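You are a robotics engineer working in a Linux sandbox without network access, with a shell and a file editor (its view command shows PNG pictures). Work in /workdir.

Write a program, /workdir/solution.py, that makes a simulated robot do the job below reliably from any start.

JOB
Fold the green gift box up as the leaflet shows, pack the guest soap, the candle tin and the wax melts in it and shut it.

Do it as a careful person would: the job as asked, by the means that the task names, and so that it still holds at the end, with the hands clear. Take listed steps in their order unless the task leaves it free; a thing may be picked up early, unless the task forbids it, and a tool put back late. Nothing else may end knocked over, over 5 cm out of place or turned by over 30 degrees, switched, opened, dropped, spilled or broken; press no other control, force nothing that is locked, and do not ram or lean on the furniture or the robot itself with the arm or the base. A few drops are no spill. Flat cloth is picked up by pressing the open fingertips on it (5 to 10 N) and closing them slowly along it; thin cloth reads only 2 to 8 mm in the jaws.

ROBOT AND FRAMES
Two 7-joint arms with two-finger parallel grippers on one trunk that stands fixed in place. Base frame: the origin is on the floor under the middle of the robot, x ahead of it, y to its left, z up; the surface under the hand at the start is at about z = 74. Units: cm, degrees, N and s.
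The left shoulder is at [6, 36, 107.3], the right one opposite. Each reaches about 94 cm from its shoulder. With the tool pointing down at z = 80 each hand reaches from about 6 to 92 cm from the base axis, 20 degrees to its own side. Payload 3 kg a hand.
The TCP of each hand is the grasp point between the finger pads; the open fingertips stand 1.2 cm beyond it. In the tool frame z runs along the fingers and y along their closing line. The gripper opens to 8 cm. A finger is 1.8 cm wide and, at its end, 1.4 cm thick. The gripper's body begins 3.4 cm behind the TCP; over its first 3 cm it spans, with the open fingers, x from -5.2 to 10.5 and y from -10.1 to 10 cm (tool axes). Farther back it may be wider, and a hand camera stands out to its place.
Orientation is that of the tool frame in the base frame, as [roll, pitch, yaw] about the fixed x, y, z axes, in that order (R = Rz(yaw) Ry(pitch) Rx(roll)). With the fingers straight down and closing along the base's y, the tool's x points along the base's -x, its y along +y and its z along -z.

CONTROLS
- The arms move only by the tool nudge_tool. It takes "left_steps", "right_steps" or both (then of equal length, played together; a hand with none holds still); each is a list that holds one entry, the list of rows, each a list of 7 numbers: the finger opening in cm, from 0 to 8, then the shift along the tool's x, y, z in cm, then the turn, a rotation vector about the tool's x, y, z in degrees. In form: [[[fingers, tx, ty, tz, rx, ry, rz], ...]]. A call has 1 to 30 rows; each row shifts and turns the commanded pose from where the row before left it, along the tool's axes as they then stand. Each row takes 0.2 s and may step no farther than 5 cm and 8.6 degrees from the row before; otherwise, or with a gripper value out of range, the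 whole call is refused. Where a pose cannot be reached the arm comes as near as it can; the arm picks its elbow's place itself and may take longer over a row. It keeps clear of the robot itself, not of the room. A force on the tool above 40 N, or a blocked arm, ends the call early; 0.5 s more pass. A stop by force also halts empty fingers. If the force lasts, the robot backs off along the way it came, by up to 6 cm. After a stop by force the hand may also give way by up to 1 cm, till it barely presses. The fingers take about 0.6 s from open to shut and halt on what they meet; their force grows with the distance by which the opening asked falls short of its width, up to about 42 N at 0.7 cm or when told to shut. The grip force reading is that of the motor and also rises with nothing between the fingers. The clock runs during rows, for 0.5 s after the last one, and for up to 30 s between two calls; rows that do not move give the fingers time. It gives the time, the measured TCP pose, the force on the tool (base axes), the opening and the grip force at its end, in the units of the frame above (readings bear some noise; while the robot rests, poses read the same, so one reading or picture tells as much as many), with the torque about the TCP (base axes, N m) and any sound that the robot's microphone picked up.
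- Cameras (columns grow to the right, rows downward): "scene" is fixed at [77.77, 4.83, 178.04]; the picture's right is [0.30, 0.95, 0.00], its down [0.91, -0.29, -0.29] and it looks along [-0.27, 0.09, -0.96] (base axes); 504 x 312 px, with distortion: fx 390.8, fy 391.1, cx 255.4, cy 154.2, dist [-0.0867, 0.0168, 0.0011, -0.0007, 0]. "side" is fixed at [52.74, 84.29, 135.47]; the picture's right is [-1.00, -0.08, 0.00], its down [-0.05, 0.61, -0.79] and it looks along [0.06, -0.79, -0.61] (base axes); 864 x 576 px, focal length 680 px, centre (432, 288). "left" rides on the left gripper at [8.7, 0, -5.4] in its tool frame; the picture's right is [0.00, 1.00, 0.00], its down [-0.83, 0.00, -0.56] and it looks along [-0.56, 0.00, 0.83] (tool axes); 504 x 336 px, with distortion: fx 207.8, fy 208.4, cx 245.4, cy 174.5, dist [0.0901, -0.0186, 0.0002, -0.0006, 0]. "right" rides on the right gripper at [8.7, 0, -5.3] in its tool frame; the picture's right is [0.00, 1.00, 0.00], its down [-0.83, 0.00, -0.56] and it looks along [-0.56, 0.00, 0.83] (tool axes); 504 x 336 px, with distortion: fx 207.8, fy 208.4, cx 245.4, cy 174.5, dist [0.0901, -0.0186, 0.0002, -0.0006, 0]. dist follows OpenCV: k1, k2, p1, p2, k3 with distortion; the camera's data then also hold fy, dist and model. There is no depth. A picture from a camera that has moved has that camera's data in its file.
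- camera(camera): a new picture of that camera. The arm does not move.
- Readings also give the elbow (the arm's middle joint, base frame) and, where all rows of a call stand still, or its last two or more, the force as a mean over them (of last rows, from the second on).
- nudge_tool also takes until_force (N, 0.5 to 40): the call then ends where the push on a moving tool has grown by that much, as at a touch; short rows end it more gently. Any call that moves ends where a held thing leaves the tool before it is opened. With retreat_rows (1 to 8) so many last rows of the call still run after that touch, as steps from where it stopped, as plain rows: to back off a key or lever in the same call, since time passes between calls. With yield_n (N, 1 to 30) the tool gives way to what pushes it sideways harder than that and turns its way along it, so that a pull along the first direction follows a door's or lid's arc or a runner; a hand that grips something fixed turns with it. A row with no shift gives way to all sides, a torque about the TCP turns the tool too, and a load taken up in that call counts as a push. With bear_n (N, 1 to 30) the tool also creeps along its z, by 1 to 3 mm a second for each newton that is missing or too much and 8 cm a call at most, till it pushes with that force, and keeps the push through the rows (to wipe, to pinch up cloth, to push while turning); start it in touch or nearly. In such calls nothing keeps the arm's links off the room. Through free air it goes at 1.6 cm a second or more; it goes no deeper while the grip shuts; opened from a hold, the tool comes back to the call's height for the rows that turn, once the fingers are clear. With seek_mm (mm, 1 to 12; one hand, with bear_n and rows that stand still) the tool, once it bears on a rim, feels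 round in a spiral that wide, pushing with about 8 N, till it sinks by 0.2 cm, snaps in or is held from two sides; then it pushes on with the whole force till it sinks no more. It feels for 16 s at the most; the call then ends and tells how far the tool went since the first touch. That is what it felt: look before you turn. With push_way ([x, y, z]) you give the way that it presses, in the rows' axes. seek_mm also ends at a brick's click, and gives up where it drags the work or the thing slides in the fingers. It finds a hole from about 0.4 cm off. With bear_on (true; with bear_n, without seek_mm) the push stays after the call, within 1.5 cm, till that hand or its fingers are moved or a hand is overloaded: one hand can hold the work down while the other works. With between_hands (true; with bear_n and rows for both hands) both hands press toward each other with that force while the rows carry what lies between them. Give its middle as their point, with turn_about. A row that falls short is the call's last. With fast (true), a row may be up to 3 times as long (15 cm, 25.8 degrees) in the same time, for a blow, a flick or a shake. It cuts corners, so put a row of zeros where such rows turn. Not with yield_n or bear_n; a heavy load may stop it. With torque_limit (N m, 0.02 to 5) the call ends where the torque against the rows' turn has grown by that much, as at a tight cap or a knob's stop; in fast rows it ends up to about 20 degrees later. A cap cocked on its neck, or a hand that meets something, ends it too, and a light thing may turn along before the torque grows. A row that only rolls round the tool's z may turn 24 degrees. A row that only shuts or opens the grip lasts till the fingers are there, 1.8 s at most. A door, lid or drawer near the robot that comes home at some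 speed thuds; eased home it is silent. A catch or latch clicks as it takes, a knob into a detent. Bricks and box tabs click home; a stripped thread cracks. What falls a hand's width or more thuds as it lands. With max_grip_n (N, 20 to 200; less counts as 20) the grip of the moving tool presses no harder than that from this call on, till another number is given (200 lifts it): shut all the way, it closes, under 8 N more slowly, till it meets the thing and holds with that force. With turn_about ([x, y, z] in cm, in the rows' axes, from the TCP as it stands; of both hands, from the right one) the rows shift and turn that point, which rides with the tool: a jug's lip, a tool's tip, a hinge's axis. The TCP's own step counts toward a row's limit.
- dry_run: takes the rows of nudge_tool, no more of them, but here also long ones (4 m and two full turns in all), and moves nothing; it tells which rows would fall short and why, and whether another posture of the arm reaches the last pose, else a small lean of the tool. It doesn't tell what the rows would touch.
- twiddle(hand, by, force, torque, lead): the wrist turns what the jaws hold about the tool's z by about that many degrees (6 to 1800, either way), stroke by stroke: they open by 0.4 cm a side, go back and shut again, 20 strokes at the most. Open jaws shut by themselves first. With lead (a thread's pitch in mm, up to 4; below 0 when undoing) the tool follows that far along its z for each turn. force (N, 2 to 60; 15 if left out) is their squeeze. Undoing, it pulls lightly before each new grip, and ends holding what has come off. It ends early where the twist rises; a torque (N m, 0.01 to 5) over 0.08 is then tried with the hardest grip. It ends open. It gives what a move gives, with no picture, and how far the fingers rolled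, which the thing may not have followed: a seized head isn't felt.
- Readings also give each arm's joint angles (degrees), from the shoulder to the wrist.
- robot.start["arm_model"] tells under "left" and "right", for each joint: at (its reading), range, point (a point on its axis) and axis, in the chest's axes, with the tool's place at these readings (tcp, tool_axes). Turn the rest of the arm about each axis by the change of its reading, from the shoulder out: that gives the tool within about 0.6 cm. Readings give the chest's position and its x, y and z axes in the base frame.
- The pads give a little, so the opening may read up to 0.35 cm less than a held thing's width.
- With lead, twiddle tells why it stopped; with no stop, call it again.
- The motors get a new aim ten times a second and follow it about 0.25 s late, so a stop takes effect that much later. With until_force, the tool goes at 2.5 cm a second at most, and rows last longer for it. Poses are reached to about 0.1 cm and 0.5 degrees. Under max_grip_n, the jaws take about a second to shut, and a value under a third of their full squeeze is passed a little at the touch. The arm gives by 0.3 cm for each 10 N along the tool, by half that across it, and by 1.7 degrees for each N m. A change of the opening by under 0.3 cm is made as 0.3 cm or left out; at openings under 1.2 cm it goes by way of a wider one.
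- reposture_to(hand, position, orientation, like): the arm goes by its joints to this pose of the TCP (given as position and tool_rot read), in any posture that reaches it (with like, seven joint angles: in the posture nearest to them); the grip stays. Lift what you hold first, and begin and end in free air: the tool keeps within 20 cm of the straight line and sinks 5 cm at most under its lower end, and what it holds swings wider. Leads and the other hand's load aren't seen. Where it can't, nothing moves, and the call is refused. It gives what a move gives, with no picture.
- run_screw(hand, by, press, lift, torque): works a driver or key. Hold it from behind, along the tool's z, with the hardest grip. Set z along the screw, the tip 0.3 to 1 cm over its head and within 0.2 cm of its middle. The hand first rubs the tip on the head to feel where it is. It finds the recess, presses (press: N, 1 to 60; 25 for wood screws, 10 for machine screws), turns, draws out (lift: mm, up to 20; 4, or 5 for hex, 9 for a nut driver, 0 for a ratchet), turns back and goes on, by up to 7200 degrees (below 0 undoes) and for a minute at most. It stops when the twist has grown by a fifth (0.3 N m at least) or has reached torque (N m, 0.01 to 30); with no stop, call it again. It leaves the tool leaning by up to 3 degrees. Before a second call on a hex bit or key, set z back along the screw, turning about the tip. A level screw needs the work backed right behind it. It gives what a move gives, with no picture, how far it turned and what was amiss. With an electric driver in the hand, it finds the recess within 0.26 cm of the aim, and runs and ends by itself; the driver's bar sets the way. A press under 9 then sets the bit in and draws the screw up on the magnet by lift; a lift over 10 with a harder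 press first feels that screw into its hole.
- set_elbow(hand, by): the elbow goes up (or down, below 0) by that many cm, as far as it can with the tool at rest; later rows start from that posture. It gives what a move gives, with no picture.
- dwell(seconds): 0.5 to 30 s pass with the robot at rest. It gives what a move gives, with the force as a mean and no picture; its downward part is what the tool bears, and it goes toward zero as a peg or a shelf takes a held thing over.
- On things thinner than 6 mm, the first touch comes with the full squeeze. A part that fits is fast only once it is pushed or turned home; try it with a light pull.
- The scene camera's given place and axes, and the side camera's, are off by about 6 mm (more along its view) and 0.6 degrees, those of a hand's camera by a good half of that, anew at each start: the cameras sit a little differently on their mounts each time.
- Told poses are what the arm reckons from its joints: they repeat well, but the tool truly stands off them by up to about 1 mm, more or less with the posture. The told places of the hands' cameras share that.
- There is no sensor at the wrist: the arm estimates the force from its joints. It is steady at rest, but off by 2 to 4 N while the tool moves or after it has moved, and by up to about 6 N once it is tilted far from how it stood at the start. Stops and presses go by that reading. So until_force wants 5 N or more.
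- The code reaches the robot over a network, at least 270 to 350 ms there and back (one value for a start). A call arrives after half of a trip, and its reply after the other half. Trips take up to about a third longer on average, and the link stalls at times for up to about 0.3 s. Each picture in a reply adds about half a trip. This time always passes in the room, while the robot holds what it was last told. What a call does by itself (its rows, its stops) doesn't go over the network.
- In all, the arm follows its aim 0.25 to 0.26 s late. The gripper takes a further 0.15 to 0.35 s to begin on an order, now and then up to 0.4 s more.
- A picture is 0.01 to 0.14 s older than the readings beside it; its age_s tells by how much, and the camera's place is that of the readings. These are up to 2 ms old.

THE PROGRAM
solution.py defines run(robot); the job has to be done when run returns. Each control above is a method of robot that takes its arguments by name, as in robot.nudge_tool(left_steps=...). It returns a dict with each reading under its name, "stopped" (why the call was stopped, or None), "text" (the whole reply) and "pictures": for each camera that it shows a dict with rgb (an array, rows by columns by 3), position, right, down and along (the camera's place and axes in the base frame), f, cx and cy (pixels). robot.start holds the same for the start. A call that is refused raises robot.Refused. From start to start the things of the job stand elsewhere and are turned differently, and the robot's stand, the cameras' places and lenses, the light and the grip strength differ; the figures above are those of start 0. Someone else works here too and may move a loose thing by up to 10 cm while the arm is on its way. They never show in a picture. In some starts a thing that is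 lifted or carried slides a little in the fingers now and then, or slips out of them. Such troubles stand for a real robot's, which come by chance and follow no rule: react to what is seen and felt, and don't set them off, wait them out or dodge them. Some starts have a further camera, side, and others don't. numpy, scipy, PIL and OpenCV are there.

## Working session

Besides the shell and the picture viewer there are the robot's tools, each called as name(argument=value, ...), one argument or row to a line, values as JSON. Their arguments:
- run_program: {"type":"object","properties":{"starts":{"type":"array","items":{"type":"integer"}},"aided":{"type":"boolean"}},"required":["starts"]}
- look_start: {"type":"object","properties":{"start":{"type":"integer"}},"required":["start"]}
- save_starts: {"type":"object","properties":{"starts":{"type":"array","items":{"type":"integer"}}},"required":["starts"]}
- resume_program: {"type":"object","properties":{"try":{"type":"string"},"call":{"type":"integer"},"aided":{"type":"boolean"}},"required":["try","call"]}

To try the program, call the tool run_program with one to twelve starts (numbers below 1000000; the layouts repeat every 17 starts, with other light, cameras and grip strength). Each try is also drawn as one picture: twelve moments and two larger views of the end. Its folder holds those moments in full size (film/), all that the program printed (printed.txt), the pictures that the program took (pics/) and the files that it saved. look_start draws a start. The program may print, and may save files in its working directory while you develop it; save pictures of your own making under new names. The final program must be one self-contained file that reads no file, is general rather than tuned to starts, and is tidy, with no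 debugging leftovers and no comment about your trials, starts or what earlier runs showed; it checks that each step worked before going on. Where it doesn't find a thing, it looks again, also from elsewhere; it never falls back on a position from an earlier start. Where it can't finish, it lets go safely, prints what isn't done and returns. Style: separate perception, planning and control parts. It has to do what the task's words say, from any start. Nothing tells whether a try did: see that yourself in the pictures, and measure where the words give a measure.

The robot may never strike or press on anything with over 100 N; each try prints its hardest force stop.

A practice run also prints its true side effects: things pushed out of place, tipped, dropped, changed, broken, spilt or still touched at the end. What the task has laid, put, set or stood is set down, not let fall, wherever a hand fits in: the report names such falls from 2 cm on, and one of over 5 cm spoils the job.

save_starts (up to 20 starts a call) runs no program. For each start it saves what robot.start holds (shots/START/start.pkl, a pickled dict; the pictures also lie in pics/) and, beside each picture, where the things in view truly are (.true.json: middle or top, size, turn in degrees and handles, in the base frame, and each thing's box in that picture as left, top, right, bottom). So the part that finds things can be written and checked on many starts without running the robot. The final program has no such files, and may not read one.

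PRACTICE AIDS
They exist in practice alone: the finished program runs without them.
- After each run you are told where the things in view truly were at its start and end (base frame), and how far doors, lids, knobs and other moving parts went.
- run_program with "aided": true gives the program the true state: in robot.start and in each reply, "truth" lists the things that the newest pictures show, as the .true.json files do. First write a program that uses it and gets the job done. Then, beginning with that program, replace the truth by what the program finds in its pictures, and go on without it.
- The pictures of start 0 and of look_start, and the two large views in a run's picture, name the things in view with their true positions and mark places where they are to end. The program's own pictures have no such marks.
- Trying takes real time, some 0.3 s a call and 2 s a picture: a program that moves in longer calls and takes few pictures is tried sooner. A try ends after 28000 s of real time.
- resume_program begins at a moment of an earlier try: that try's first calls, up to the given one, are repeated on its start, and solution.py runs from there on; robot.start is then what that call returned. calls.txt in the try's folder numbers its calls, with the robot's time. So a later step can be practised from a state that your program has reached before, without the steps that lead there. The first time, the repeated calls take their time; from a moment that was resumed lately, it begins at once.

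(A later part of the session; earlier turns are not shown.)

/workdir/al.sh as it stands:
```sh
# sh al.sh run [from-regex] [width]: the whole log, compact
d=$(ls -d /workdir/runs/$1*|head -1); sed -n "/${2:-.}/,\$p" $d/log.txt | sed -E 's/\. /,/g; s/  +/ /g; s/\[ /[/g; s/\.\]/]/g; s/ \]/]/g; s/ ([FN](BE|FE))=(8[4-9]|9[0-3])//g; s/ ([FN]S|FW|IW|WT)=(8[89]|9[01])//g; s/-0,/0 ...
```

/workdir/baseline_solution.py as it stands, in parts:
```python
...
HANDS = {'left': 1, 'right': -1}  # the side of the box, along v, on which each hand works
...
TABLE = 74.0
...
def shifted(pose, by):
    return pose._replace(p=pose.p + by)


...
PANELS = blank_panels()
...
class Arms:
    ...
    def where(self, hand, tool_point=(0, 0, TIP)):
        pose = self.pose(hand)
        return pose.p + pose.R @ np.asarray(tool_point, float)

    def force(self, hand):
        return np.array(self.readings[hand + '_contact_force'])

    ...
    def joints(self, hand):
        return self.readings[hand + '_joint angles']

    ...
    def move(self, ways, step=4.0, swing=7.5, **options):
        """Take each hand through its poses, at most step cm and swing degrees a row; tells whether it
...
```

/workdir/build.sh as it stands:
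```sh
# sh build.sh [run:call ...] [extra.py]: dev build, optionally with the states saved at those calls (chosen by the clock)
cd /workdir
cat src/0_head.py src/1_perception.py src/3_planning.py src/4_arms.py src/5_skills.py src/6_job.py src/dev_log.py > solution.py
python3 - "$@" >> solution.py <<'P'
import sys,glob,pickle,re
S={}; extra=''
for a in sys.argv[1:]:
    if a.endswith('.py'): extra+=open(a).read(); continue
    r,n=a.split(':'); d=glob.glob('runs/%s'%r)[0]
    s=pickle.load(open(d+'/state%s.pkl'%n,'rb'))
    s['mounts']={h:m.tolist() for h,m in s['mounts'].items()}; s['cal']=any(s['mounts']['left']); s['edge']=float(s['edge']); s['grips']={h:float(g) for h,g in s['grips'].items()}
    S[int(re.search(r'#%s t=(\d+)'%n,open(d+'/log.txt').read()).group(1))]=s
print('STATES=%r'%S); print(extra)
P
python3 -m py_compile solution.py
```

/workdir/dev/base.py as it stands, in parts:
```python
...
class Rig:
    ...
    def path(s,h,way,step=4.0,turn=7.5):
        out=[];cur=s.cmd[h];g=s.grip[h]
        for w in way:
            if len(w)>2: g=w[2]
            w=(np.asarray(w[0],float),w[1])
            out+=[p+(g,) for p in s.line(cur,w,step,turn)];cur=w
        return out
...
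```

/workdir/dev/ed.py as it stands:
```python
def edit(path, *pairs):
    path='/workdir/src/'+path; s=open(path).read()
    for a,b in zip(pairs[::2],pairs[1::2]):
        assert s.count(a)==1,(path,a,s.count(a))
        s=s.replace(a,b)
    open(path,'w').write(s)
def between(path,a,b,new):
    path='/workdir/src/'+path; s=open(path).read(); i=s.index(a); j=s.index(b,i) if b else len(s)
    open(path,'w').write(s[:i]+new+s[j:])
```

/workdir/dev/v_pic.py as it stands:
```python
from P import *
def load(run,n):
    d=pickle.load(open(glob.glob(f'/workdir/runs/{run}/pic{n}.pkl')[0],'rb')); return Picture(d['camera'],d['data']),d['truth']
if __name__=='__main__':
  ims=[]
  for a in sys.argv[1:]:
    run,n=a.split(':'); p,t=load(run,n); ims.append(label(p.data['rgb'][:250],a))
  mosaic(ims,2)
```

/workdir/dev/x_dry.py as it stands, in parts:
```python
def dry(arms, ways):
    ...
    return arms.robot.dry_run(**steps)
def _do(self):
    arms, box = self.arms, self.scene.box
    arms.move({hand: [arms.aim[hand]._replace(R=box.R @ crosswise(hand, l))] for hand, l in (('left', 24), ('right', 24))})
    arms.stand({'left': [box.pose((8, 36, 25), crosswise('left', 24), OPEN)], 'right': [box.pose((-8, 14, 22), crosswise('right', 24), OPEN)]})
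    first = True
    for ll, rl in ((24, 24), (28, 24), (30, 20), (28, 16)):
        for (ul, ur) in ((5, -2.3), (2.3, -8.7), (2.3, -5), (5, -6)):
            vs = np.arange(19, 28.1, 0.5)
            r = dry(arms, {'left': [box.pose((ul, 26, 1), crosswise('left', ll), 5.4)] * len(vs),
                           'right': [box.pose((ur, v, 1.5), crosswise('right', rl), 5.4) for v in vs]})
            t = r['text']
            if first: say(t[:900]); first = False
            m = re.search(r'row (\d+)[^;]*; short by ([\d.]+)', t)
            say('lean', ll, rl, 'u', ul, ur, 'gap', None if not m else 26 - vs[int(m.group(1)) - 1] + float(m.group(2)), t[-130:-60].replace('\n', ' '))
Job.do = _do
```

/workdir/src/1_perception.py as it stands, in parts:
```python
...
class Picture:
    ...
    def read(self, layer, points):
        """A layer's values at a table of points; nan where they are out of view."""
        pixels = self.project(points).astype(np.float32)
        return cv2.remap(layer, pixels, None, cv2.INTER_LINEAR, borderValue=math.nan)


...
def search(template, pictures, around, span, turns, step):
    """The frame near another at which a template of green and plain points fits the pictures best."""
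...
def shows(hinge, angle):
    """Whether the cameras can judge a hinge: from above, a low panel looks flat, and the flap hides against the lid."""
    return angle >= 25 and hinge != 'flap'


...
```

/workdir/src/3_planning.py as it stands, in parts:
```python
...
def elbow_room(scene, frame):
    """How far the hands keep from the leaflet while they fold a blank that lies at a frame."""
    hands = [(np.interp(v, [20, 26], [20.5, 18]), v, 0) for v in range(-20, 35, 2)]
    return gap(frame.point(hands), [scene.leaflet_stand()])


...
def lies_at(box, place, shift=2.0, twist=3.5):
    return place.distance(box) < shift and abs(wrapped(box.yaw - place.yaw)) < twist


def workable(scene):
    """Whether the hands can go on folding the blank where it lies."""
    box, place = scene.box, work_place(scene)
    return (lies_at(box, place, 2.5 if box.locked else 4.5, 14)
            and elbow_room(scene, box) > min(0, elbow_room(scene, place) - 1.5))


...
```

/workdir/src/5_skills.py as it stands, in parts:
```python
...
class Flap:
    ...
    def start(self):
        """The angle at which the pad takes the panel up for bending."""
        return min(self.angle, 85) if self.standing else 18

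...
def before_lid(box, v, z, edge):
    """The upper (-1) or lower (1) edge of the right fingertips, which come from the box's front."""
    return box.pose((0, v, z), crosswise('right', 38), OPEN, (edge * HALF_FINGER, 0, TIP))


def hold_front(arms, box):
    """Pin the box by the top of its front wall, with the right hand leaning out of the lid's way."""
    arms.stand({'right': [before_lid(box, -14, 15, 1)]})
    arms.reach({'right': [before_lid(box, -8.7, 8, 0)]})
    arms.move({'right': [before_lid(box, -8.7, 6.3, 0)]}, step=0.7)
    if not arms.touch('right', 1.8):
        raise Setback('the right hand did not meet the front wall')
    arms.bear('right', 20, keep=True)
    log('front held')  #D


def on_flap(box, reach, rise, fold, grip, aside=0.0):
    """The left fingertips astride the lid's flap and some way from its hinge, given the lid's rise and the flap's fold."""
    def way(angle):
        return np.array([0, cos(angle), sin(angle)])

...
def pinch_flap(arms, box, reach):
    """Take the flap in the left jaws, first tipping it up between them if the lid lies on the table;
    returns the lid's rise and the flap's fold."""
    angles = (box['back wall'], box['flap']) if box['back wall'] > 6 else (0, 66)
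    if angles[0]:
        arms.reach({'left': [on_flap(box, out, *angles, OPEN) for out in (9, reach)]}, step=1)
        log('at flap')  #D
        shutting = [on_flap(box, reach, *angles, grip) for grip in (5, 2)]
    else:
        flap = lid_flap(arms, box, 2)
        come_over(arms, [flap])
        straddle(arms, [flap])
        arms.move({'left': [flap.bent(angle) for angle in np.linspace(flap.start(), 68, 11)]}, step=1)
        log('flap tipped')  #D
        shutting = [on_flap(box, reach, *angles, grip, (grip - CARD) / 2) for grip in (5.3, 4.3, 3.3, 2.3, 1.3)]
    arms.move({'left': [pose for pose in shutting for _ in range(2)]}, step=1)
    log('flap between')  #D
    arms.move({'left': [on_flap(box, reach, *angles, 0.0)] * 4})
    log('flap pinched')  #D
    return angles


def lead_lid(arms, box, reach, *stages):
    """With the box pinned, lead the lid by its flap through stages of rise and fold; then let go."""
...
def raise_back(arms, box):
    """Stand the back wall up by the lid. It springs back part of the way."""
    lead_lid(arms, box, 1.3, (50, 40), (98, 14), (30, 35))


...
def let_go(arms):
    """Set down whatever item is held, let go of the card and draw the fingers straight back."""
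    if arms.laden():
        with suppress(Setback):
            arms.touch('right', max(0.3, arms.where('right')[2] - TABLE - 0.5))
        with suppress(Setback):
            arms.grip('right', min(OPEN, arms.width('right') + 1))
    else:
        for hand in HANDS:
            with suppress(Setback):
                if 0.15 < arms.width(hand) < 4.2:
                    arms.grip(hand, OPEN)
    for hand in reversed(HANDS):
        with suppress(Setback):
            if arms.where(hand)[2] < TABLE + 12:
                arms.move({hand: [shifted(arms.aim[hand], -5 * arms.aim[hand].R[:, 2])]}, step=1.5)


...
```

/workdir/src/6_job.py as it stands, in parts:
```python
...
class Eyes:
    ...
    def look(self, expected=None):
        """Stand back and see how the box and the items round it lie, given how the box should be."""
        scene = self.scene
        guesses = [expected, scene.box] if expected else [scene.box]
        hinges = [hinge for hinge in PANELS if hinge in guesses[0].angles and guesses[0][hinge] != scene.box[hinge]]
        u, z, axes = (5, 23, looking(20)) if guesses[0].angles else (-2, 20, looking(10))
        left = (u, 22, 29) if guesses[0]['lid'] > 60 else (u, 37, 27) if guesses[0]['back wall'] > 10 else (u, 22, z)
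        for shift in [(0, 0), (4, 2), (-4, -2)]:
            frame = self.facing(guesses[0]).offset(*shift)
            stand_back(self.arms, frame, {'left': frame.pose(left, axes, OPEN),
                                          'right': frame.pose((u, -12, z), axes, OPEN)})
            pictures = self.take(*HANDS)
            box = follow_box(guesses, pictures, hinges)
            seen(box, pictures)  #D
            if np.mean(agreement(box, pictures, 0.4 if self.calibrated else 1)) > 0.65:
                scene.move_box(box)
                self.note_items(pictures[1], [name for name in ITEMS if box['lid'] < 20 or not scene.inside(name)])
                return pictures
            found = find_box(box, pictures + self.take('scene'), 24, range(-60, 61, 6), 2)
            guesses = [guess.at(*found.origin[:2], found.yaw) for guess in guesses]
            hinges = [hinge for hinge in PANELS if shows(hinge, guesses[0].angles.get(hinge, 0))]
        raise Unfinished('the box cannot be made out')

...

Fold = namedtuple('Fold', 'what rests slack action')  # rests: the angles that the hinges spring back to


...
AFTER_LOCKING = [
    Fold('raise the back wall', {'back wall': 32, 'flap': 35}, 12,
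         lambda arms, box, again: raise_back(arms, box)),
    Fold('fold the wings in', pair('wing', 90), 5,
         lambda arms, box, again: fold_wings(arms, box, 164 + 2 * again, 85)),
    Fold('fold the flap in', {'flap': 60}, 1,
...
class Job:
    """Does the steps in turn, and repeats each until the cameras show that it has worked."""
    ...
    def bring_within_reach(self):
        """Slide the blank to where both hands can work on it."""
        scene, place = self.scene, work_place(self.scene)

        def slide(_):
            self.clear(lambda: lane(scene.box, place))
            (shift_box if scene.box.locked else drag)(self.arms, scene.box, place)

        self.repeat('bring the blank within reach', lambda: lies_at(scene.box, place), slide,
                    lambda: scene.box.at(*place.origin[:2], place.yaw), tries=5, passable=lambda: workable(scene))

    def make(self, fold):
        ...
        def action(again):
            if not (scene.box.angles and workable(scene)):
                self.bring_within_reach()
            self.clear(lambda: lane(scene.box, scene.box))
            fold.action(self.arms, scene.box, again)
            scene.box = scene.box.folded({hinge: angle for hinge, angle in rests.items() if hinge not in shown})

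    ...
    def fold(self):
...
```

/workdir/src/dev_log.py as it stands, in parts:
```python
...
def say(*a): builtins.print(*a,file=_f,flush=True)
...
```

```bash
cd /workdir && python3 - <<'E'
import sys; sys.path.insert(0,'dev')
from ed import *
edit('5_skills.py',"before_lid(box, -8.7, 8, 0)","before_lid(box, -8.5, 8, 0)","before_lid(box, -8.7, 6.3, 0)","before_lid(box, -8.5, 6.5, 0)",
"else (0, 66)","else (0, 76)","np.linspace(flap.start(), 68, 11)","np.linspace(flap.start(), 78, 13)",
"lead_lid(arms, box, 1.3, (50, 40), (98, 14), (30, 35))","lead_lid(arms, box, 0.6, (50, 45), (98, 14), (30, 38))",
'''    """Pin the box by the top of its front wall, with the right hand leaning out of the lid's way."""''','''    """Pin the box with the ends of the right fingers, which lean out of the lid's way, on the front wall's edge."""''')
edit('1_perception.py','''    """Whether the cameras can judge a hinge: from above, a low panel looks flat, and the flap hides against the lid."""
    return angle >= 25 and hinge != 'flap'
''','''    """Whether the cameras can judge a hinge. From above a low panel looks flat, unless it carries the long lid,
    and the flap hides against the lid."""
    return angle >= {'back wall': 8, 'flap': math.inf}.get(hinge, 25)
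''')
edit('6_job.py',"""        hinges = [hinge for hinge in PANELS if hinge in guesses[0].angles and guesses[0][hinge] != scene.box[hinge]]
""","""        hinges = [hinge for hinge in PANELS if hinge in guesses[0].angles
                  and (hinge == 'back wall' or guesses[0][hinge] != scene.box[hinge])]
""","""Fold = namedtuple('Fold', 'what rests slack action')  # rests: the angles that the hinges spring back to
""","""# rests: the angles that the hinges spring back to; leeway: how far from the work place the box may lie
Fold = namedtuple('Fold', 'what rests slack action leeway', defaults=[4.5])
""","{'back wall': 32, 'flap': 35}, 12","{'back wall': 28, 'flap': 38}, 12","164 + 2 * again, 85)),","164 + 2 * again, 85), 2.5),",
"if not (scene.box.angles and workable(scene)):","if not (scene.box.angles and workable(scene, fold.leeway)):",
"passable=lambda: workable(scene))","passable=lambda: workable(scene, 4.5))")
edit('3_planning.py',"def workable(scene):","def workable(scene, leeway):","""    return (lies_at(box, place, 2.5 if box.locked else 4.5, 14)
            and elbow_room(scene, box) > min(0, elbow_room(scene, place) - 1.5))
""","""    return lies_at(box, place, leeway, 14) and elbow_room(scene, box) > min(0, elbow_room(scene, place) - 1.5)
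""")
E
sh build.sh 104_start3:223 104_start13:238
```

```text
(no output)
```

resume_program(
  try="104_start13",
  call=238,
  aided=true,
)

```text
start 13: the program ran to its end; ended at 663 s after 75 calls; force stops 0; side effects: none; picture: runs/110_start13/film.png
truly, at the start (base frame, cm): green gift box middle [46.4, 10.0, 74.1], turned -7.0 degrees; guest soap middle [43.7, -23.3, 75.1], turned 124.0 degrees; green gift box inside top [46.5, 10.1, 74.3], turned -7.0 degrees; candle tin middle [57.9, -13.5, 75.1], turned 131.0 degrees; wax melts middle [70.6, -15.6, 75.0], turned 172.0 degrees; green gift box back wall middle [47.8, 21.1, 74.1], turned to -0.0 degrees (shut 90.0, open 0.0); green gift box right back ear middle [58.4, 19.7, 74.1], turned to 0.0 degrees (shut 90.0, open 0.0); green gift box right side middle [57.0, 8.7, 74.1], turned to -0.0 degrees (shut 90.0, open 0.0); green gift box left back ear middle [37.3, 22.3, 74.1], turned to 0.0 degrees (shut 90.0, open 0.0); green gift box left side middle [35.9, 11.3, 74.1], turned to -0.0 degrees (shut 90.0, open 0.0); green gift box lid middle [49.1, 31.6, 74.1], turned to 0.0 degrees (shut 90.0, open 0.0); green gift box right lid wing middle [58.7, 30.8, 74.1], turned to 0.0 degrees (shut 90.0, open 0.0); green gift box front wall middle [45.1, -1.1, 74.1], turned to -0.0 degrees (shut 90.0, open 0.0); green gift box right front ear middle [55.6, -2.5, 74.1], turned to -0.0 degrees (shut 90.0, open 0.0); green gift box inner wall middle [44.4, -6.7, 74.1], turned to 0.0 degrees (shut 90.0, open 0.0); green gift box wall top middle [44.7, -3.9, 74.1], turned to -0.0 degrees (shut 90.0, open 0.0)
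truly, at the end (base frame, cm): green gift box middle [43.1, -1.2, 74.1], turned -5.0 degrees; guest soap middle [43.4, -28.1, 75.1], turned 124.0 degrees; green gift box inside top [43.1, -1.0, 74.3], turned -5.0 degrees; candle tin middle [64.4, -24.2, 75.1], turned 131.0 degrees; wax melts middle [70.6, -15.6, 75.0], turned 172.0 degrees; green gift box wall top middle [42.3, -9.5, 79.2], turned to 88.7 degrees (shut 90.0, open 0.0); green gift box lid flap middle [45.7, 26.7, 86.8], turned to 32.8 degrees (shut 90.0, open 0.0); green gift box right front ear middle [47.6, -10.0, 76.7], turned to 89.6 degrees (shut 90.0, open 0.0); green gift box inner wall middle [42.4, -9.1, 76.7], turned to 90.5 degrees (shut 90.0, open 0.0); green gift box front wall middle [42.3, -9.8, 76.7], turned to 89.4 degrees (shut 90.0, open 0.0); green gift box right side middle [51.3, -1.9, 76.7], turned to 89.3 degrees (shut 90.0, open 0.0); green gift box left front ear middle [37.1, -9.0, 76.7], turned to 89.6 degrees (shut 90.0, open 0.0); green gift box left side middle [35.0, -0.4, 76.7], turned to 89.2 degrees (shut 90.0, open 0.0); green gift box right back ear middle [49.3, 6.7, 76.7], turned to 88.1 degrees (shut 90.0, open 0.0); green gift box left back ear middle [38.5, 7.7, 76.7], turned to 88.3 degrees (shut 90.0, open 0.0); green gift box right lid wing middle [54.5, 17.8, 81.5], turned to 17.8 degrees (shut 90.0, open 0.0)
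truly, parts that move: green gift box back wall turns from 90 (shut) to 0 (open) degrees: -0 at the start, -0.1 to 29.7 on the way, 29.7 at the end; green gift box right back ear turns from 90 (shut) to 0 (open) degrees: 0 at the start, -18.1 to 166.9 on the way, 88.1 at the end; green gift box right side turns from 90 (shut) to 0 (open) degrees: -0 at the start, -0 to 145.5 on the way, 89.3 at the end; green gift box left back ear turns from 90 (shut) to 0 (open) degrees: 0 at the start, -8.4 to 167.6 on the way, 88.3 at the end; green gift box left side turns from 90 (shut) to 0 (open) degrees: -0 at the start, -0 to 140.9 on the way, 89.2 at the end; green gift box lid turns from 90 (shut) to 0 (open) degrees: 0 at the start, -2.4 to 14.7 on the way, -1.1 at the end; green gift box right lid wing turns from 90 (shut) to 0 (open) degrees: 0 at the start, 0 to 43.2 on the way, 17.8 at the end; green gift box front wall turns from 90 (shut) to 0 (open) degrees: -0 at the start, -0 to 90.6 on the way, 89.4 at the end
Setback: left hand out of reach, approached as far as the arm can: row 15 (row 15: the arm would meet the other arm; short by 1.3 cm and 1.0 degrees)
Setback: left hand out of reach, approached as far as the arm can: row 15 (row 15: the arm would meet the other arm; short by 1.3 cm and 1.0 degrees)
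Setback: left hand out of reach, approached as far as the arm can: row 15 (row 15: the arm would meet the other arm; short by 1.3 cm and 1.0 degrees)
Stopped: could not raise the back wall. Not done: fold the box, pack the guest soap, pack the candle tin, pack the wax melts, shut the box.
```

```bash
cd /workdir && sh al.sh 110 . 170 | grep -vE "^(ITEMS|gripped|carried|down|short)"
```

```text
== raise the back wall 0 #0 t=490
front held l[4.9 21.4 22.4] F[0,0,-1] g8.0 r[0.0 -8.5 5.3] F[-5,-2,20] g7.9 Fw=18 [44.7, 3.6] 0.0 0 #5
flap tipped l[1.8 28.3 3.2] F[0,1,2] g5.4 r[0.0 -8.4 5.3] F[-4,-4,20] g7.9 Fw=18 F=76 Nw=17 [44.7, 3.4] 0.0 0 #8
flap between l[1.9 29.9 0.8] F[-1, 3, 2] g1.3 r[0.0 -8.3 5.3] F[-3,-4,19] g7.9 Fw=18 F=66 L=1 Nw=17 [44.7, 3.3] 0.0 0 #9
flap pinched l[1.9 30.0 0.7] F[0,-6, 2] g0.3 r[0.0 -8.4 5.3] F[-3,-4,19] g7.9 Fw=18 F=75 Nw=17 [44.7, 3.4] 0.0 0 #10
led (50, 45) 0.2 l[1.7 22.3 17.0] F[2,0,2] g0.3 r[0.0 -8.5 5.3] F[-1,-2,20] g7.9 Fw=18 F=42 L=15 Nw=17 [44.8, 3.5] 0.0 1 #11
SHORT left hand out of reach, approached as far as the arm can: row 15 (row 15: the arm would meet the other arm; short by 1.3 cm and 1.0 degrees) #12
SETBACK left hand out of reach, approached as far as the arm can: row 15 (row 15: the arm would meet the oth l[1.8 6.8 21.9] F[0, 2, 3] g0.3 r[0.0 -8.5 5.3] F[-1,-1,20] g
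MOVED green gift box [-0.7 -11.5 -0.1] #14
OFF right [-0.0 -0.0 -0.8] [42, 15, -11, 142, 89, 35,-141] #14
OFF right [0, -0.0 -0.8] [41, -8, -12, 148, 61, 36,-111] #15
SEEN 0.8 [44.1 -7.9] -1.9 LOCKED BW=28 Fw=18 F=19 Nw=18 err [0.0 -0.0] 0.1 F=-14 #19
== raise the back wall 1 #19 t=533
== bring the blank within reach 0 #19 t=533
shifted l[3.6 38.5 27.0] F[-1, 0, 0] g8.0 r[-0.0 -8.2 1.3] F[1,-2,-1] g4.0 BW=27 F=33 [43.5, 2.4] -4.0 0 #23
SEEN 0.8 [43.4 2.4] -3.9 LOCKED BW=27 Fw=18 F=19 Nw=18 err [-0.0 0.0] 0.1 F=-14 #28
front held l[4.9 37.1 26.9] F[-1,-1,-2] g8.0 r[-0.1 -8.3 5.4] F[-6,-4,22] g8.0 BW=27 F=33 [43.5, 2.4] -4.0 0 #35
at flap l[1.9 28.0 10.2] F[-2,-1,-2] g8.0 r[-0.0 -8.4 5.4] F[-5,-4,19] g8.0 Fw=18 F=33 L=-1 Nw=17 [43.5, 2.4] -4.0 0 #37
flap between l[1.9 28.1 10.2] F[-2,-1,-1] g2.0 r[-0.0 -8.4 5.4] F[-5,-4,19] g8.0 Fw=18 F=33 L=-1 Nw=17 [43.5, 2.4] -4.0 0 #38
flap pinched l[1.9 28.1 10.2] F[-2, 2,-0] g0.3 r[-0.0 -8.4 5.4] F[-4,-4,20] g8.0 Fw=18 F=20 L=-2 Nw=17 [43.5, 2.4] -4.0 0 #39
led (50, 45) 0.2 l[1.9 22.4 17.1] F[-1, 3, 4] g0.3 r[-0.0 -8.4 5.4] F[-3,-3,19] g8.0 Fw=18 F=45 L=3 Nw=17 [43.5, 2.4] -4.0 0 #40
SHORT left hand out of reach, approached as far as the arm can: row 15 (row 15: the arm would meet the other arm; short by 1.3 cm and 1.0 degrees) #41
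SETBACK left hand out of reach, approached as far as the arm can: row 15 (row 15: the arm would meet the oth l[1.9 6.9 22.1] F[-2, 0, 7] g0.3 r[-0.0 -8.4 5.4] F[-3,-4,19]
MOVED green gift box [-0.4 -3.4 0,] #43
SEEN 0.8 [43.0 -2.2] -5.1 LOCKED BW=29 Fw=18 F=19 Nw=18 err [0.0 -0.0] -0.1 F=-15 #48
== raise the back wall 2 #48 t=599
== bring the blank within reach 0 #48 t=599
shifted l[4.9 36.8 26.9] F[1,0, 1] g8.0 r[0.0 -8.2 1.3] F[-1,-2, 2] g4.0 BW=30 F=34 [43.5, 2.6] -4.0 0 #52
SEEN 0.8 [43.4 2.6] -3.9 LOCKED BW=29 Fw=18 F=19 Nw=18 err [-0.0 0.0] 0.1 F=-15 #57
front held l[5.0 36.9 27,] F[-1, 2, 1] g8.0 r[-0.0 -8.4 5.4] F[-5,-3,20] g8.0 BW=30 F=34 [43.5, 2.6] -4.0 0 #63
at flap l[2.0 27.8 10.9] F[-1, 0,-2] g8.0 r[-0.0 -8.4 5.4] F[-4,-3,20] g8.0 Fw=18 F=34 L=-1 Nw=17 [43.5, 2.6] -4.0 0 #64
flap between l[2.0 27.8 10.9] F[0,-1,-1] g2.0 r[-0.0 -8.4 5.4] F[-4,-3,20] g8.0 Fw=18 F=34 L=-1 Nw=17 [43.5, 2.6] -4.0 0 #65
flap pinched l[2.0 27.8 10.8] F[-1,0, 1] g0.3 r[-0.0 -8.4 5.4] F[-4,-3,19] g8.0 Fw=18 F=20 L=-2 Nw=17 [43.5, 2.6] -4.0 0 #66
led (50, 45) 0.2 l[2, 22.4 17.1] F[-2, 0, 3] g0.3 r[-0.0 -8.4 5.4] F[-1,-2,18] g8.0 Fw=18 F=45 L=2 Nw=17 [43.5, 2.6] -4.0 0 #67
SHORT left hand out of reach, approached as far as the arm can: row 15 (row 15: the arm would meet the other arm; short by 1.3 cm and 1.0 degrees) #68
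SETBACK left hand out of reach, approached as far as the arm can: row 15 (row 15: the arm would meet the oth l[2.0 6.9 22.1] F[-2, 1, 7] g0.3 r[0, -8.4 5.4] F[-2,-2,19] g
MOVED green gift box [-0.3 -2.6 -0.1] #70
SEEN 0.8 [43.1 -1.1] -5.3 LOCKED BW=31 Fw=18 F=19 Nw=18 err [0.0 0.0] -0.3 F=-14 #75
STOPPED could not raise the back wall l[4.3 40.9 27.0] F[2,0, 2] g8.0 r[5.2 -7.9 23.0] F[1,0, 1] g8.0 Fw=18 F=33 [43.1, -1.2] -5.0 0 #75
END t=662 real=217 l[4.3 40.9 27.0] F[2,0, 2] g8.0 r[5.2 -7.9 23.0] F[1,0, 1] g8.0 Fw=18 F=33 [43.1, -1.2] -5.0 0 #75
```

```bash
cd /workdir && python3 - <<'E'
s=open('dev/x_dry.py').read()
s=s[:s.index('def _do')]+'''def _do(self):
    arms, box = self.arms, self.scene.box
    hold_front(arms, box)
    arms.move({'left': [on_flap(box, 0.6, 50, 45, 5)]})
    say(arms.joints('left'), arms.joints('right'), arms.readings['left_elbow'], arms.readings['right_elbow'])
    for fold in (14, 0, -10):
      for du in (0, 3, -4):
        rs = np.r_[np.arange(55, 80, 5), np.arange(80, 120, 2)]
        t = dry(arms, {'left': [shifted(on_flap(box, 0.6, r, np.interp(r, [50, 90], [45, fold]), 5), du * U) for r in rs]})['text']
        m = re.search(r'row (\\d+)[^;]*; short by ([\\d.]+)', t)
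        say('fold', fold, du, None if not m else (rs[int(m.group(1)) - 1], m.group(0)[-60:]))
    for rise in (22, 28):
        arms.move({'left': [on_flap(box, 2.4, rise, 40, 5)]})
        t = dry(arms, {'left': [on_flap(box, 2.4, rise, f, 5) for f in range(45, 146, 5)]})['text']
        say('flap', rise, t[:200])
Job.do = _do
'''
open('dev/x_dry2.py','w').write(s)
E
sh build.sh 104_start3:223 104_start13:238 dev/x_dry2.py
```

```text
(no output)
```

resume_program(
  try="104_start13",
  call=238,
)

```text
start 13: the program ran to its end; ended at 508 s after 19 calls; force stops 0; side effects: gift set front is still touched; gift set roll is still touched; picture: runs/111_start13/film.png
truly, at the start (base frame, cm): green gift box middle [46.4, 10.0, 74.1], turned -7.0 degrees; guest soap middle [43.7, -23.3, 75.1], turned 124.0 degrees; green gift box inside top [46.5, 10.1, 74.3], turned -7.0 degrees; candle tin middle [57.9, -13.5, 75.1], turned 131.0 degrees; wax melts middle [70.6, -15.6, 75.0], turned 172.0 degrees; green gift box back wall middle [47.8, 21.1, 74.1], turned to -0.0 degrees (shut 90.0, open 0.0); green gift box right back ear middle [58.4, 19.7, 74.1], turned to 0.0 degrees (shut 90.0, open 0.0); green gift box right side middle [57.0, 8.7, 74.1], turned to -0.0 degrees (shut 90.0, open 0.0); green gift box left back ear middle [37.3, 22.3, 74.1], turned to 0.0 degrees (shut 90.0, open 0.0); green gift box left side middle [35.9, 11.3, 74.1], turned to -0.0 degrees (shut 90.0, open 0.0); green gift box lid middle [49.1, 31.6, 74.1], turned to 0.0 degrees (shut 90.0, open 0.0); green gift box right lid wing middle [58.7, 30.8, 74.1], turned to 0.0 degrees (shut 90.0, open 0.0); green gift box front wall middle [45.1, -1.1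, 74.1], turned to -0.0 degrees (shut 90.0, open 0.0); green gift box right front ear middle [55.6, -2.5, 74.1], turned to -0.0 degrees (shut 90.0, open 0.0); green gift box inner wall middle [44.4, -6.7, 74.1], turned to 0.0 degrees (shut 90.0, open 0.0); green gift box wall top middle [44.7, -3.9, 74.1], turned to -0.0 degrees (shut 90.0, open 0.0)
truly, at the end (base frame, cm): green gift box middle [44.7, 3.6, 74.2], turned 0.0 degrees; guest soap middle [43.4, -28.1, 75.1], turned 124.0 degrees; green gift box inside top [44.7, 3.7, 74.3], turned 0.0 degrees; candle tin middle [64.4, -24.2, 75.1], turned 131.0 degrees; wax melts middle [70.6, -15.6, 75.0], turned 172.0 degrees; green gift box wall top middle [44.7, -4.8, 79.2], turned to 90.1 degrees (shut 90.0, open 0.0); green gift box front wall middle [44.7, -5.1, 76.7], turned to 89.6 degrees (shut 90.0, open 0.0); green gift box inner wall middle [44.7, -4.4, 76.7], turned to 89.1 degrees (shut 90.0, open 0.0); green gift box left front ear middle [39.5, -4.8, 76.7], turned to 89.6 degrees (shut 90.0, open 0.0); green gift box right front ear middle [50.0, -4.8, 76.7], turned to 89.6 degrees (shut 90.0, open 0.0); green gift box left side middle [36.5, 3.6, 76.7], turned to 89.2 degrees (shut 90.0, open 0.0); green gift box right side middle [52.9, 3.6, 76.7], turned to 89.3 degrees (shut 90.0, open 0.0); green gift box lid flap middle [44.7, 35.5, 74.8], turned to 18.0 degrees (shut 90.0, open 0.0); green gift box lid middle [44.7, 25.4, 74.1], turned to 0.0 degrees (shut 90.0, open 0.0); green gift box right lid wing middle [54.3, 25.7, 74.7], turned to 17.8 degrees (shut 90.0, open 0.0); green gift box left lid wing middle [35.2, 25.7, 74.7], turned to 17.1 degrees (shut 90.0, open 0.0)
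truly, parts that move: green gift box back wall turns from 90 (shut) to 0 (open) degrees: -0 at the start, -0 to -0 on the way, -0 at the end; green gift box right back ear turns from 90 (shut) to 0 (open) degrees: 0 at the start, 0 to 87.8 on the way, 87.8 at the end; green gift box right side turns from 90 (shut) to 0 (open) degrees: -0 at the start, -0 to 89.3 on the way, 89.3 at the end; green gift box left back ear turns from 90 (shut) to 0 (open) degrees: 0 at the start, 0 to 88.1 on the way, 88.1 at the end; green gift box left side turns from 90 (shut) to 0 (open) degrees: -0 at the start, -0 to 89.3 on the way, 89.2 at the end; green gift box lid turns from 90 (shut) to 0 (open) degrees: 0 at the start, 0 to 0 on the way, 0 at the end; green gift box right lid wing turns from 90 (shut) to 0 (open) degrees: 0 at the start, 0 to 17.8 on the way, 17.8 at the end; green gift box front wall turns from 90 (shut) to 0 (open) degrees: -0 at the start, -0 to 89.7 on the way, 89.6 at the end
The box is folded, packed and shut.
```

```bash
cd /workdir && cut -c1-220 runs/111*/log.txt
```

```text
front held l[ 5.02 21.49 22.39] F[-1. -0. -1.] g8.0 r[-0.02 -8.51  5.35] F[-5. -1. 19.] g7.9  #5
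[7.1, -6.6, 8.3, 151.1, -6.2, 36.9, 20.4] [43.8, 21.5, -9.4, 137.6, 96.2, 33.9, -144.5] [10.3, 34.33, 139.58] [20.7, -23.7, 133.7]
fold 14 0 (np.int64(96), ', 25 (row 14: the arm would meet the other arm; short by 0.4')
fold 14 3 (np.int64(98), ', 25 (row 15: the arm would meet the other arm; short by 0.3')
fold 14 -4 (np.int64(100), ', 25 (row 16: the arm would meet the other arm; short by 0.8')
fold 0 0 (np.int64(102), ', 25 (row 17: the arm would meet the other arm; short by 0.8')
fold 0 3 (np.int64(104), ', 25 (row 18: the arm would meet the other arm; short by 0.7')
fold 0 -4 (np.int64(104), ', 25 (row 18: the arm would meet the other arm; short by 0.6')
fold -10 0 (np.int64(104), ', 25 (row 18: the arm would meet the other arm; short by 0.3')
fold -10 3 (np.int64(108), ', 25 (row 20: the arm would meet the other arm; short by 0.8')
fold -10 -4 (np.int64(108), ', 25 (row 20: the arm would meet the other arm; short by 0.8')
flap 22 every row is in reach
flap 28 every row is in reach
END t=508 real=23 l[ 1.94 28.37 12.37] F[-3. -1.  1.] g5.0 r[-0.   -8.49  5.35] F[-5. -2. 19.] g7.9  #19
```

```bash
cd /workdir && python3 - <<'E'
import sys; sys.path.insert(0,'dev')
from ed import *
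edit('5_skills.py',"(50, 45), (98, 14), (30, 38))","(50, 35), (92, -4), (30, 22))",
'''    """Set down whatever item is held, let go of the card and draw the fingers straight back."""''','''    """Set down whatever item is held, let go of the card and draw the fingers straight back,
    last those that pin the box."""''',
"    for hand in reversed(HANDS):\n","    for hand in sorted(HANDS, key=lambda hand: arms.force(hand)[2]):\n",
"if arms.where(hand)[2] < TABLE + 12:","if arms.where(hand)[2] < TABLE + 24:")
edit('6_job.py',"{'back wall': 28, 'flap': 38}, 12","{'back wall': 28}, 12")
E
sh build.sh 104_start3:223 104_start13:238
```

```text
(no output)
```

resume_program(
  try="104_start13",
  call=238,
  aided=true,
)

```text
start 13: the program ran to its end; ended at 964 s after 205 calls; force stops 0; side effects: none; picture: runs/112_start13/film.png
truly, at the start (base frame, cm): green gift box middle [46.4, 10.0, 74.1], turned -7.0 degrees; guest soap middle [43.7, -23.3, 75.1], turned 124.0 degrees; green gift box inside top [46.5, 10.1, 74.3], turned -7.0 degrees; candle tin middle [57.9, -13.5, 75.1], turned 131.0 degrees; wax melts middle [70.6, -15.6, 75.0], turned 172.0 degrees; green gift box back wall middle [47.8, 21.1, 74.1], turned to -0.0 degrees (shut 90.0, open 0.0); green gift box right back ear middle [58.4, 19.7, 74.1], turned to 0.0 degrees (shut 90.0, open 0.0); green gift box right side middle [57.0, 8.7, 74.1], turned to -0.0 degrees (shut 90.0, open 0.0); green gift box left back ear middle [37.3, 22.3, 74.1], turned to 0.0 degrees (shut 90.0, open 0.0); green gift box left side middle [35.9, 11.3, 74.1], turned to -0.0 degrees (shut 90.0, open 0.0); green gift box lid middle [49.1, 31.6, 74.1], turned to 0.0 degrees (shut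 90.0, open 0.0); green gift box right lid wing middle [58.7, 30.8, 74.1], turned to 0.0 degrees (shut 90.0, open 0.0); green gift box front wall middle [45.1, -1.1, 74.1], turned to -0.0 degrees (shut 90.0, open 0.0); green gift box right front ear middle [55.6, -2.5, 74.1], turned to -0.0 degrees (shut 90.0, open 0.0); green gift box inner wall middle [44.4, -6.7, 74.1], turned to 0.0 degrees (shut 90.0, open 0.0); green gift box wall top middle [44.7, -3.9, 74.1], turned to -0.0 degrees (shut 90.0, open 0.0)
truly, at the end (base frame, cm): green gift box middle [45.7, 3.2, 74.1], turned 2.0 degrees; guest soap middle [47.8, 6.2, 75.4], turned 92.0 degrees; green gift box inside top [45.7, 3.4, 74.3], turned 2.0 degrees; green gift box wall top middle [45.9, -5.1, 79.2], turned to 90.4 degrees (shut 90.0, open 0.0); green gift box lid flap middle [45.9, -4.3, 77.0], turned to 86.9 degrees (shut 90.0, open 0.0); green gift box front wall middle [46.0, -5.5, 76.7], turned to 89.4 degrees (shut 90.0, open 0.0); green gift box inner wall middle [45.9, -4.8, 76.7], turned to 88.8 degrees (shut 90.0, open 0.0); green gift box lid middle [45.7, 3.9, 79.1], turned to 92.7 degrees (shut 90.0, open 0.0); green gift box right lid wing middle [53.4, 3.8, 77.2], turned to 89.2 degrees (shut 90.0, open 0.0); green gift box right side middle [53.9, 3.5, 76.7], turned to 89.3 degrees (shut 90.0, open 0.0); green gift box left lid wing middle [37.9, 3.4, 77.2], turned to 89.2 degrees (shut 90.0, open 0.0); green gift box left side middle [37.5, 2.9, 76.7], turned to 89.3 degrees (shut 90.0, open 0.0); green gift box right back ear middle [50.8, 11.7, 76.7], turned to 89.4 degrees (shut 90.0, open 0.0); green gift box back wall middle [45.4, 12.0, 76.7], turned to 87.5 degrees (shut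 90.0, open 0.0); green gift box left back ear middle [40.0, 11.4, 76.7], turned to 89.4 degrees (shut 90.0, open 0.0); gift box leaflet middle [81.8, 24.1, 87.3], turned -106.0 degrees
truly, parts that move: green gift box back wall turns from 90 (shut) to 0 (open) degrees: -0 at the start, -0 to 90.5 on the way, 87.5 at the end; green gift box right back ear turns from 90 (shut) to 0 (open) degrees: 0 at the start, 0 to 90 on the way, 89.4 at the end; green gift box right side turns from 90 (shut) to 0 (open) degrees: -0 at the start, -0 to 89.3 on the way, 89.3 at the end; green gift box left back ear turns from 90 (shut) to 0 (open) degrees: 0 at the start, 0 to 90 on the way, 89.4 at the end; green gift box left side turns from 90 (shut) to 0 (open) degrees: -0 at the start, -0 to 89.3 on the way, 89.3 at the end; green gift box lid turns from 90 (shut) to 0 (open) degrees: 0 at the start, -1.5 to 92.7 on the way, 92.7 at the end; green gift box right lid wing turns from 90 (shut) to 0 (open) degrees: 0 at the start, 0 to 162.5 on the way, 89.2 at the end; green gift box front wall turns from 90 (shut) to 0 (open) degrees: -0 at the start, -0 to 90.5 on the way, 89.4 at the end
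Setback: stopped in row 1 (right hand): the held thing left the tool; the commanded pose is now the measured one
Setback: stopped in row 16 (right hand): the held thing left the tool; the commanded pose is now the measured one
The box is folded, packed and shut.
```

```bash
cd /workdir && sh al.sh 112 . 170 | grep -vE "^(ITEMS|gripped|carried|down|short|flap between|front held)"
```

```text
== raise the back wall 0 #0 t=490
flap tipped l[1.8 28.3 3.2] F[-1, 3, 2] g5.4 r[-0.0 -8.4 5.3] F[-4,-4,19] g7.9 Fw=18 F=76 Nw=17 [44.7, 3.4] 0.0 0 #8
flap pinched l[1.8 30, 0.7] F[0,-5, 2] g0.3 r[-0.0 -8.6 5.3] F[-2,-2,19] g7.9 Fw=18 F=75 L=1 Nw=17 [44.7, 3.6] 0.0 0 #10
led (50, 35) 0.2 l[1.8 22.4 17.0] F[0,1,4] g0.3 r[-0.0 -8.6 5.3] F[-1,-2,20] g7.9 Fw=18 F=32 L=15 Nw=17 [44.7, 3.6] 0.0 1 #11
led (92, -4) 0.2 l[1.9 7.9 22.0] F[0, 1, 2] g0.3 r[-0.0 -8.6 5.3] F[-1,-2,20] g7.9 Fw=18 F=-6 L=10 Nw=17 [44.7, 3.6] 0.0 1 #12
led (30, 22) 0.2 l[1.8 27.3 11.2] F[-1,-3,-2] g0.3 r[-0.1 -8.6 5.3] F[-1,-1,20] g7.9 Fw=18 F=22 Nw=17 [44.8, 3.7] 0.0 0 #13
lid let go l[1.8 32.5 17.8] F[-3,0,-0] g5.0 r[-0.1 -8.6 5.3] F[1,-1,19] g7.9 F=18 [44.8, 3.7] 0.0 0 #14
OFF right [-0.0 0.1 -0.8] [42, -8, -12, 148, 61, 36,-111] #15
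SEEN 0.9 [44.7 3.7] 0.4 LOCKED BW=29 Fw=18 F=19 Nw=18 err [-0.0 0.0] 0.4 #20
== fold the wings in 0 #20 t=542
MOVED green gift box [0, 0.8 3.5] #26
lid down l[7.7 30.2 25,] F[-2,-2, 0] g8.0 r[-10.4 22.9 0.8] F[1,-2, 1] g5.4 BW=25 Fw=18 F=18 L=-1 Nw=17 [44.8, 4.5] 0.0 23 #26
over wing l[9.9 26.2 3.3] F[-1,-2,-0] g5.4 r[-10.4 23.0 0.9] F[1,0,-1] g5.4 BW=25 Fw=18 F=18 L=-1 Nw=17 [44.8, 4.4] 0.0 23 #27
bent l[2.2 26.1 1.5] F[0,-1, 3] g5.4 r[-8.8 23.1 0.9] F[-3,0, 1] g5.4 BW=25 Fw=162 F=18 Nw=21 [44.5, 4.5] 1.0 25 #30
bent l[4.9 26.3 0.9] F[0,-1, 0] g5.4 r[-2.1 23.2 1.6] F[-2,-1, 4] g5.4 BW=24 Fw=97 F=18 Nw=162 [45.7, 4.2] 2.0 24 #35
released l[7.8 26.5 3.0] F[-3,-3, 1] g5.4 r[-8.2 23.9 3.1] F[1,0,-1] g5.4 BW=24 Fw=90 F=18 L=-1 Nw=90 [45.6, 3.8] 2.0 16 #38
left off l[7.9 26.6 23.3] F[-1,-1, 1] g5.4 r[-8.2 24.0 3.1] F[1, 0,-1] g5.4 BW=24 Fw=90 F=18 L=-1 Nw=90 [45.6, 3.7] 2.0 14 #39
MOVED green gift box [0, -0.3 -2.1] #40
lid up l[7.9 26.9 23.3] F[-1,-1, 1] g5.4 r[-8.3 18.3 14.8] F[-1, 1, 1] g5.4 BW=24 Fw=90 F=18 L=-1 Nw=90 [45.6, 3.4] 2.0 0 #40
SEEN 0.7 [45.5 4.2] 1.8 LOCKED BW=25 Fw=93 F=19 Nw=90 err [-0.0 0.8] -0.2 #45
== fold the flap in 0 #45 t=610
at flap l[2.0 30.4 10.9] F[-1,-1,-2] g8.0 r[0.0 -7.6 5.8] F[-3, 0,20] g7.9 Fw=90 F=18 L=-1 Nw=90 [45.6, 3.4] 2.0 0 #52
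flap pinched l[2.0 30.4 10.8] F[-2,-3,-1] g0.2 r[0.0 -7.6 5.8] F[-3,0,20] g7.9 Fw=90 F=20 L=-1 Nw=90 [45.6, 3.4] 2.0 0 #54
led (22, 120) 0.2 l[2.0 26.7 9.5] F[-1,-5, 4] g0.2 r[0.0 -7.9 5.8] F[-2,-1,19] g7.9 BW=12 Fw=90 F=122 L=-0 Nw=90 [45.7, 3.7] 2.0 4 #55
led (28, 60) 0.2 l[2.0 28.1 12.4] F[0,1,2] g0.2 r[0.0 -7.7 5.8] F[0, 2,20] g7.9 Fw=90 F=64 L=-1 Nw=90 [45.6, 3.7] 2.0 1 #56
lid let go l[1.9 28.3 18.9] F[-2,0, 2] g5.1 r[-0.0 -7.7 5.8] F[-2, 2,21] g7.9 Fw=90 F=63 L=-1 Nw=90 [45.7, 3.7] 2.0 1 #57
OFF right [0.0 -0.0 -0.8] [38, -5, -9, 144, 61, 38,-112] #58
SEEN 0.9 [45.6 3.5] 2.1 LOCKED BW=22 Fw=90 F=60 Nw=90 err [0.0 0.1] 0.1 #62
== pack the box 0 #62 t=654
STOP stopped in row 1 (right hand): the held thing left the tool; the commanded pose is now the measured one #75
SETBACK stopped in row 1 (right hand): the held thing left the tool; the commanded pose is now the measured l[5.0 37.7 26.9] F[0,0, 2] g8.0 r[-3.2 -31.3 4.2] F[1,0,-0] g3
SEEN 0.9 [45.6 3.3] 2.1 LOCKED BW=21 Fw=89 F=60 Nw=91 err [0.0 -0.0] 0.1 #85
== pack the box 1 #85 t=696
STOP stopped in row 16 (right hand): the held thing left the tool; the commanded pose is now the measured one #98
SETBACK stopped in row 16 (right hand): the held thing left the tool; the commanded pose is now the measured l[4.9 37.1 26.9] F[0, 1,-1] g8.0 r[2.3 -15.4 4.2] F[0,-1, 0] 
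SEEN 0.9 [45.6 3.2] 2.1 LOCKED BW=21 Fw=90 F=60 Nw=91 err [0.0 -0.1] 0.1 #106
== pack the box 2 #106 t=739
SEEN 0.9 [45.6 3.3] 2.1 LOCKED BW=21 Fw=90 F=60 Nw=91 err [0.0 -0.0] 0.1 #128
== pack the box 3 #128 t=783
SEEN 0.9 [45.6 3.2] 2.1 LOCKED BW=21 Fw=89 F=60 Nw=91 err [0.0 -0.1] 0.1 #151
== pack the box 4 #151 t=834
SEEN 0.9 [45.6 3.3] 2.1 LOCKED BW=21 Fw=89 F=60 Nw=91 err [0.0 -0.0] 0.1 #173
== shut the lid 0 #173 t=885
lid 42 l[-0.0 3.4 11.6] F[-1, 1,-1] g7.1 r[-0.0 -8.4 5.4] F[-5,-3,20] g8.0 BW=90 Fw=90 F=63 L=41 Nw=90 [45.7, 3.3] 2.0 0 #183
pivoted l[-0.0 7.6 8.6] F[-3, 1, 1] g7.1 r[-0.0 -8.4 5.4] F[-3,-2,19] g8.0 BW=90 Fw=90 F=62 L=41 Nw=90 [45.7, 3.3] 2.0 0 #184
hold off l[-0.0 7.8 8.3] F[-3,-1, 0] g7.1 r[0, -15.0 9.6] F[0, 0,-1] g8.0 BW=90 Fw=90 F=62 L=41 Nw=90 [45.7, 3.2] 2.0 0 #186
lid 72 l[-0.0 6.1 5.6] F[-1,-1, 2] g7.1 r[0.0 -14.7 9.6] F[0,0,-1] g8.0 BW=90 Fw=90 F=62 L=70 Nw=90 [45.7, 2.9] 2.0 0 #187
tuck l[-0.0 6.1 5.6] F[-1,-1, 2] g7.1 r[0.0 -11.6 9.6] F[0,-1, 0] g8.0 BW=90 Fw=90 F=62 L=70 Nw=90 [45.7, 2.9] 2.0 0 #188
tuck l[-0.0 6.1 5.6] F[-1,0, 2] g7.1 r[0.0 -10.4 8.9] F[-1,-2, 1] g8.0 BW=90 Fw=90 F=62 L=70 Nw=90 [45.7, 2.9] 2.0 0 #189
tuck l[-0.0 6.0 5.6] F[-1,0, 1] g7.1 r[-0.0 -9.6 7.4] F[0,0, 1] g8.0 BW=90 Fw=90 F=70 L=71 Nw=90 [45.7, 3.0] 2.0 0 #190
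tuck l[-0.0 6.0 5.6] F[-1, 1, 1] g7.1 r[0, -8.4 6.9] F[1,-1,-1] g8.0 BW=86 Fw=90 F=86 L=76 Nw=90 [45.7, 3.0] 2.0 0 #191
tuck l[-0.0 5.9 5.6] F[-1, 2, 2] g7.1 r[0.0 -7.5 6.3] F[0,-3, 1] g8.0 BW=86 Fw=90 F=103 L=77 Nw=90 [45.7, 3.1] 2.0 0 #192
lid 79 l[0.0 5.7 5.1] F[-2, 1, 0] g7.1 r[0.1 -8.1 6.2] F[1,-3,-1] g8.0 BW=86 Fw=89 F=92 L=83 Nw=89 [45.6, 3.3] 2.0 0 #193
off l[0.0 5.6 5.1] F[-2, 0,-1] g7.1 r[0.1 -12.5 6.9] F[1, 0,-1] g8.0 BW=87 Fw=89 F=92 L=83 Nw=89 [45.6, 3.3] 2.0 0 #194
lid 85 l[-0.0 5.6 4.6] F[-1,-2, 2] g7.1 r[0, -12.4 6.9] F[1, 0,-0] g8.0 BW=87 Fw=89 F=90 L=88 Nw=89 [45.7, 3.2] 2.0 0 #195
lid 90 l[-0.0 5.6 4.5] F[-2,-1, 0] g7.1 r[0, -5.5 6.2] F[-1, 1, 2] g8.0 BW=87 Fw=89 F=88 L=91 Nw=89 [45.7, 3.2] 2.0 0 #197
pressed True l[-0.0 7.5 12.5] F[-2,0, 1] g7.1 r[0.0 -5.6 5.8] F[1,0, 2] g8.0 BW=88 Fw=89 F=87 L=93 Nw=89 [45.7, 3.2] 2.0 0 #199
SEEN 0.8 [45.6 3,] 2.1 LOCKED BW=81 FBE=82 Fw=97 F=72 L=94 NBE=69 Nw=179 err [-0.0 -0.2] 0.1 BW=-6 FBE=-8 Fw=7 F=-15 NBE=-20 Nw=90 #205
END t=963 real=489 l[5.0 22.0 28.9] F[-1,0, 1] g8.0 r[4.9 -11.9 22.9] F[2,-1, 1] g8.0 BW=88 Fw=89 F=87 L=93 Nw=89 [45.7, 3.2] 2.0 0 #205
```

```bash
cd /workdir && cat dev/v_fit.py dev/P.py
```

```text
from P import *
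from v_pic import load
import glob
def mounts_of(run): 
    f=sorted(glob.glob(f'/workdir/runs/{run}/state*.pkl'),key=lambda f:int(f.split('state')[-1][:-4]))[-1]; return pickle.load(open(f,'rb'))['mounts']
def pair(run,n):
    m=mounts_of(run); o=[]
    for k in (n-1,n):
        d=pickle.load(open(f'/workdir/runs/{run}/pic{k}.pkl','rb')); o.append(Picture(d['camera'],d['data'],m[d['camera']]))
    return o,tbox(d['truth'])
if __name__=='__main__':
    run,n,h=sys.argv[1],int(sys.argv[2]),sys.argv[3]; ps,T=pair(run,n)
    print(short(T)); print([(a,round(float(support(T.folded({h:a}),ps)))) for a in range(0,105,4)])
    mosaic([draw(T.folded({h:float(a)}),ps[0]) for a in sys.argv[4:]],2)
import sys,time,pickle,json,glob; sys.path.insert(0,'/workdir/dev')
exec(open('/workdir/src/0_head.py').read()+open('/workdir/src/1_perception.py').read())
from mos import mosaic,label
from itemmos import truth
np.set_printoptions(precision=2,suppress=True,linewidth=200)
NAMES={'right side':'far side','left side':'near side','lid flap':'flap','right lid wing':'far wing','left lid wing':'near wing','right front ear':'far front ear','left front ear':'near front ear','right back ear':'far back ear','left back ear':'near back ear'}
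def tbox(t):
    b=t['green gift box']; return Box(*b['centre'][:2],b['yaw'],{NAMES.get(k,k):v['now'] for k,v in t.items() if 'now' in v and abs(v['now'])>2})
def draw(box,p,reach=0.4,z=2):
    im=cv2.resize(np.ascontiguousarray(p.data['rgb'][:len(p.red)]),None,fx=z,fy=z,interpolation=cv2.INTER_CUBIC)
    _,_,pts,out=FINE.edges(box,p); o=edge_offsets(p,pts,out,reach)
    for q,d in zip(p.project(pts),o):
        if not np.isnan(d): cv2.circle(im,tuple(int(v) for v in (q+.5)*z),1,(255,0,0) if np.isinf(d) else (0,255,255) if abs(d)<.15 else (255,255,0),-1)
    return im
def short(b): return ' '.join(''.join(w[0] for w in k.split()).upper()+'=%.0f'%v for k,v in sorted(b.angles.items()))
```

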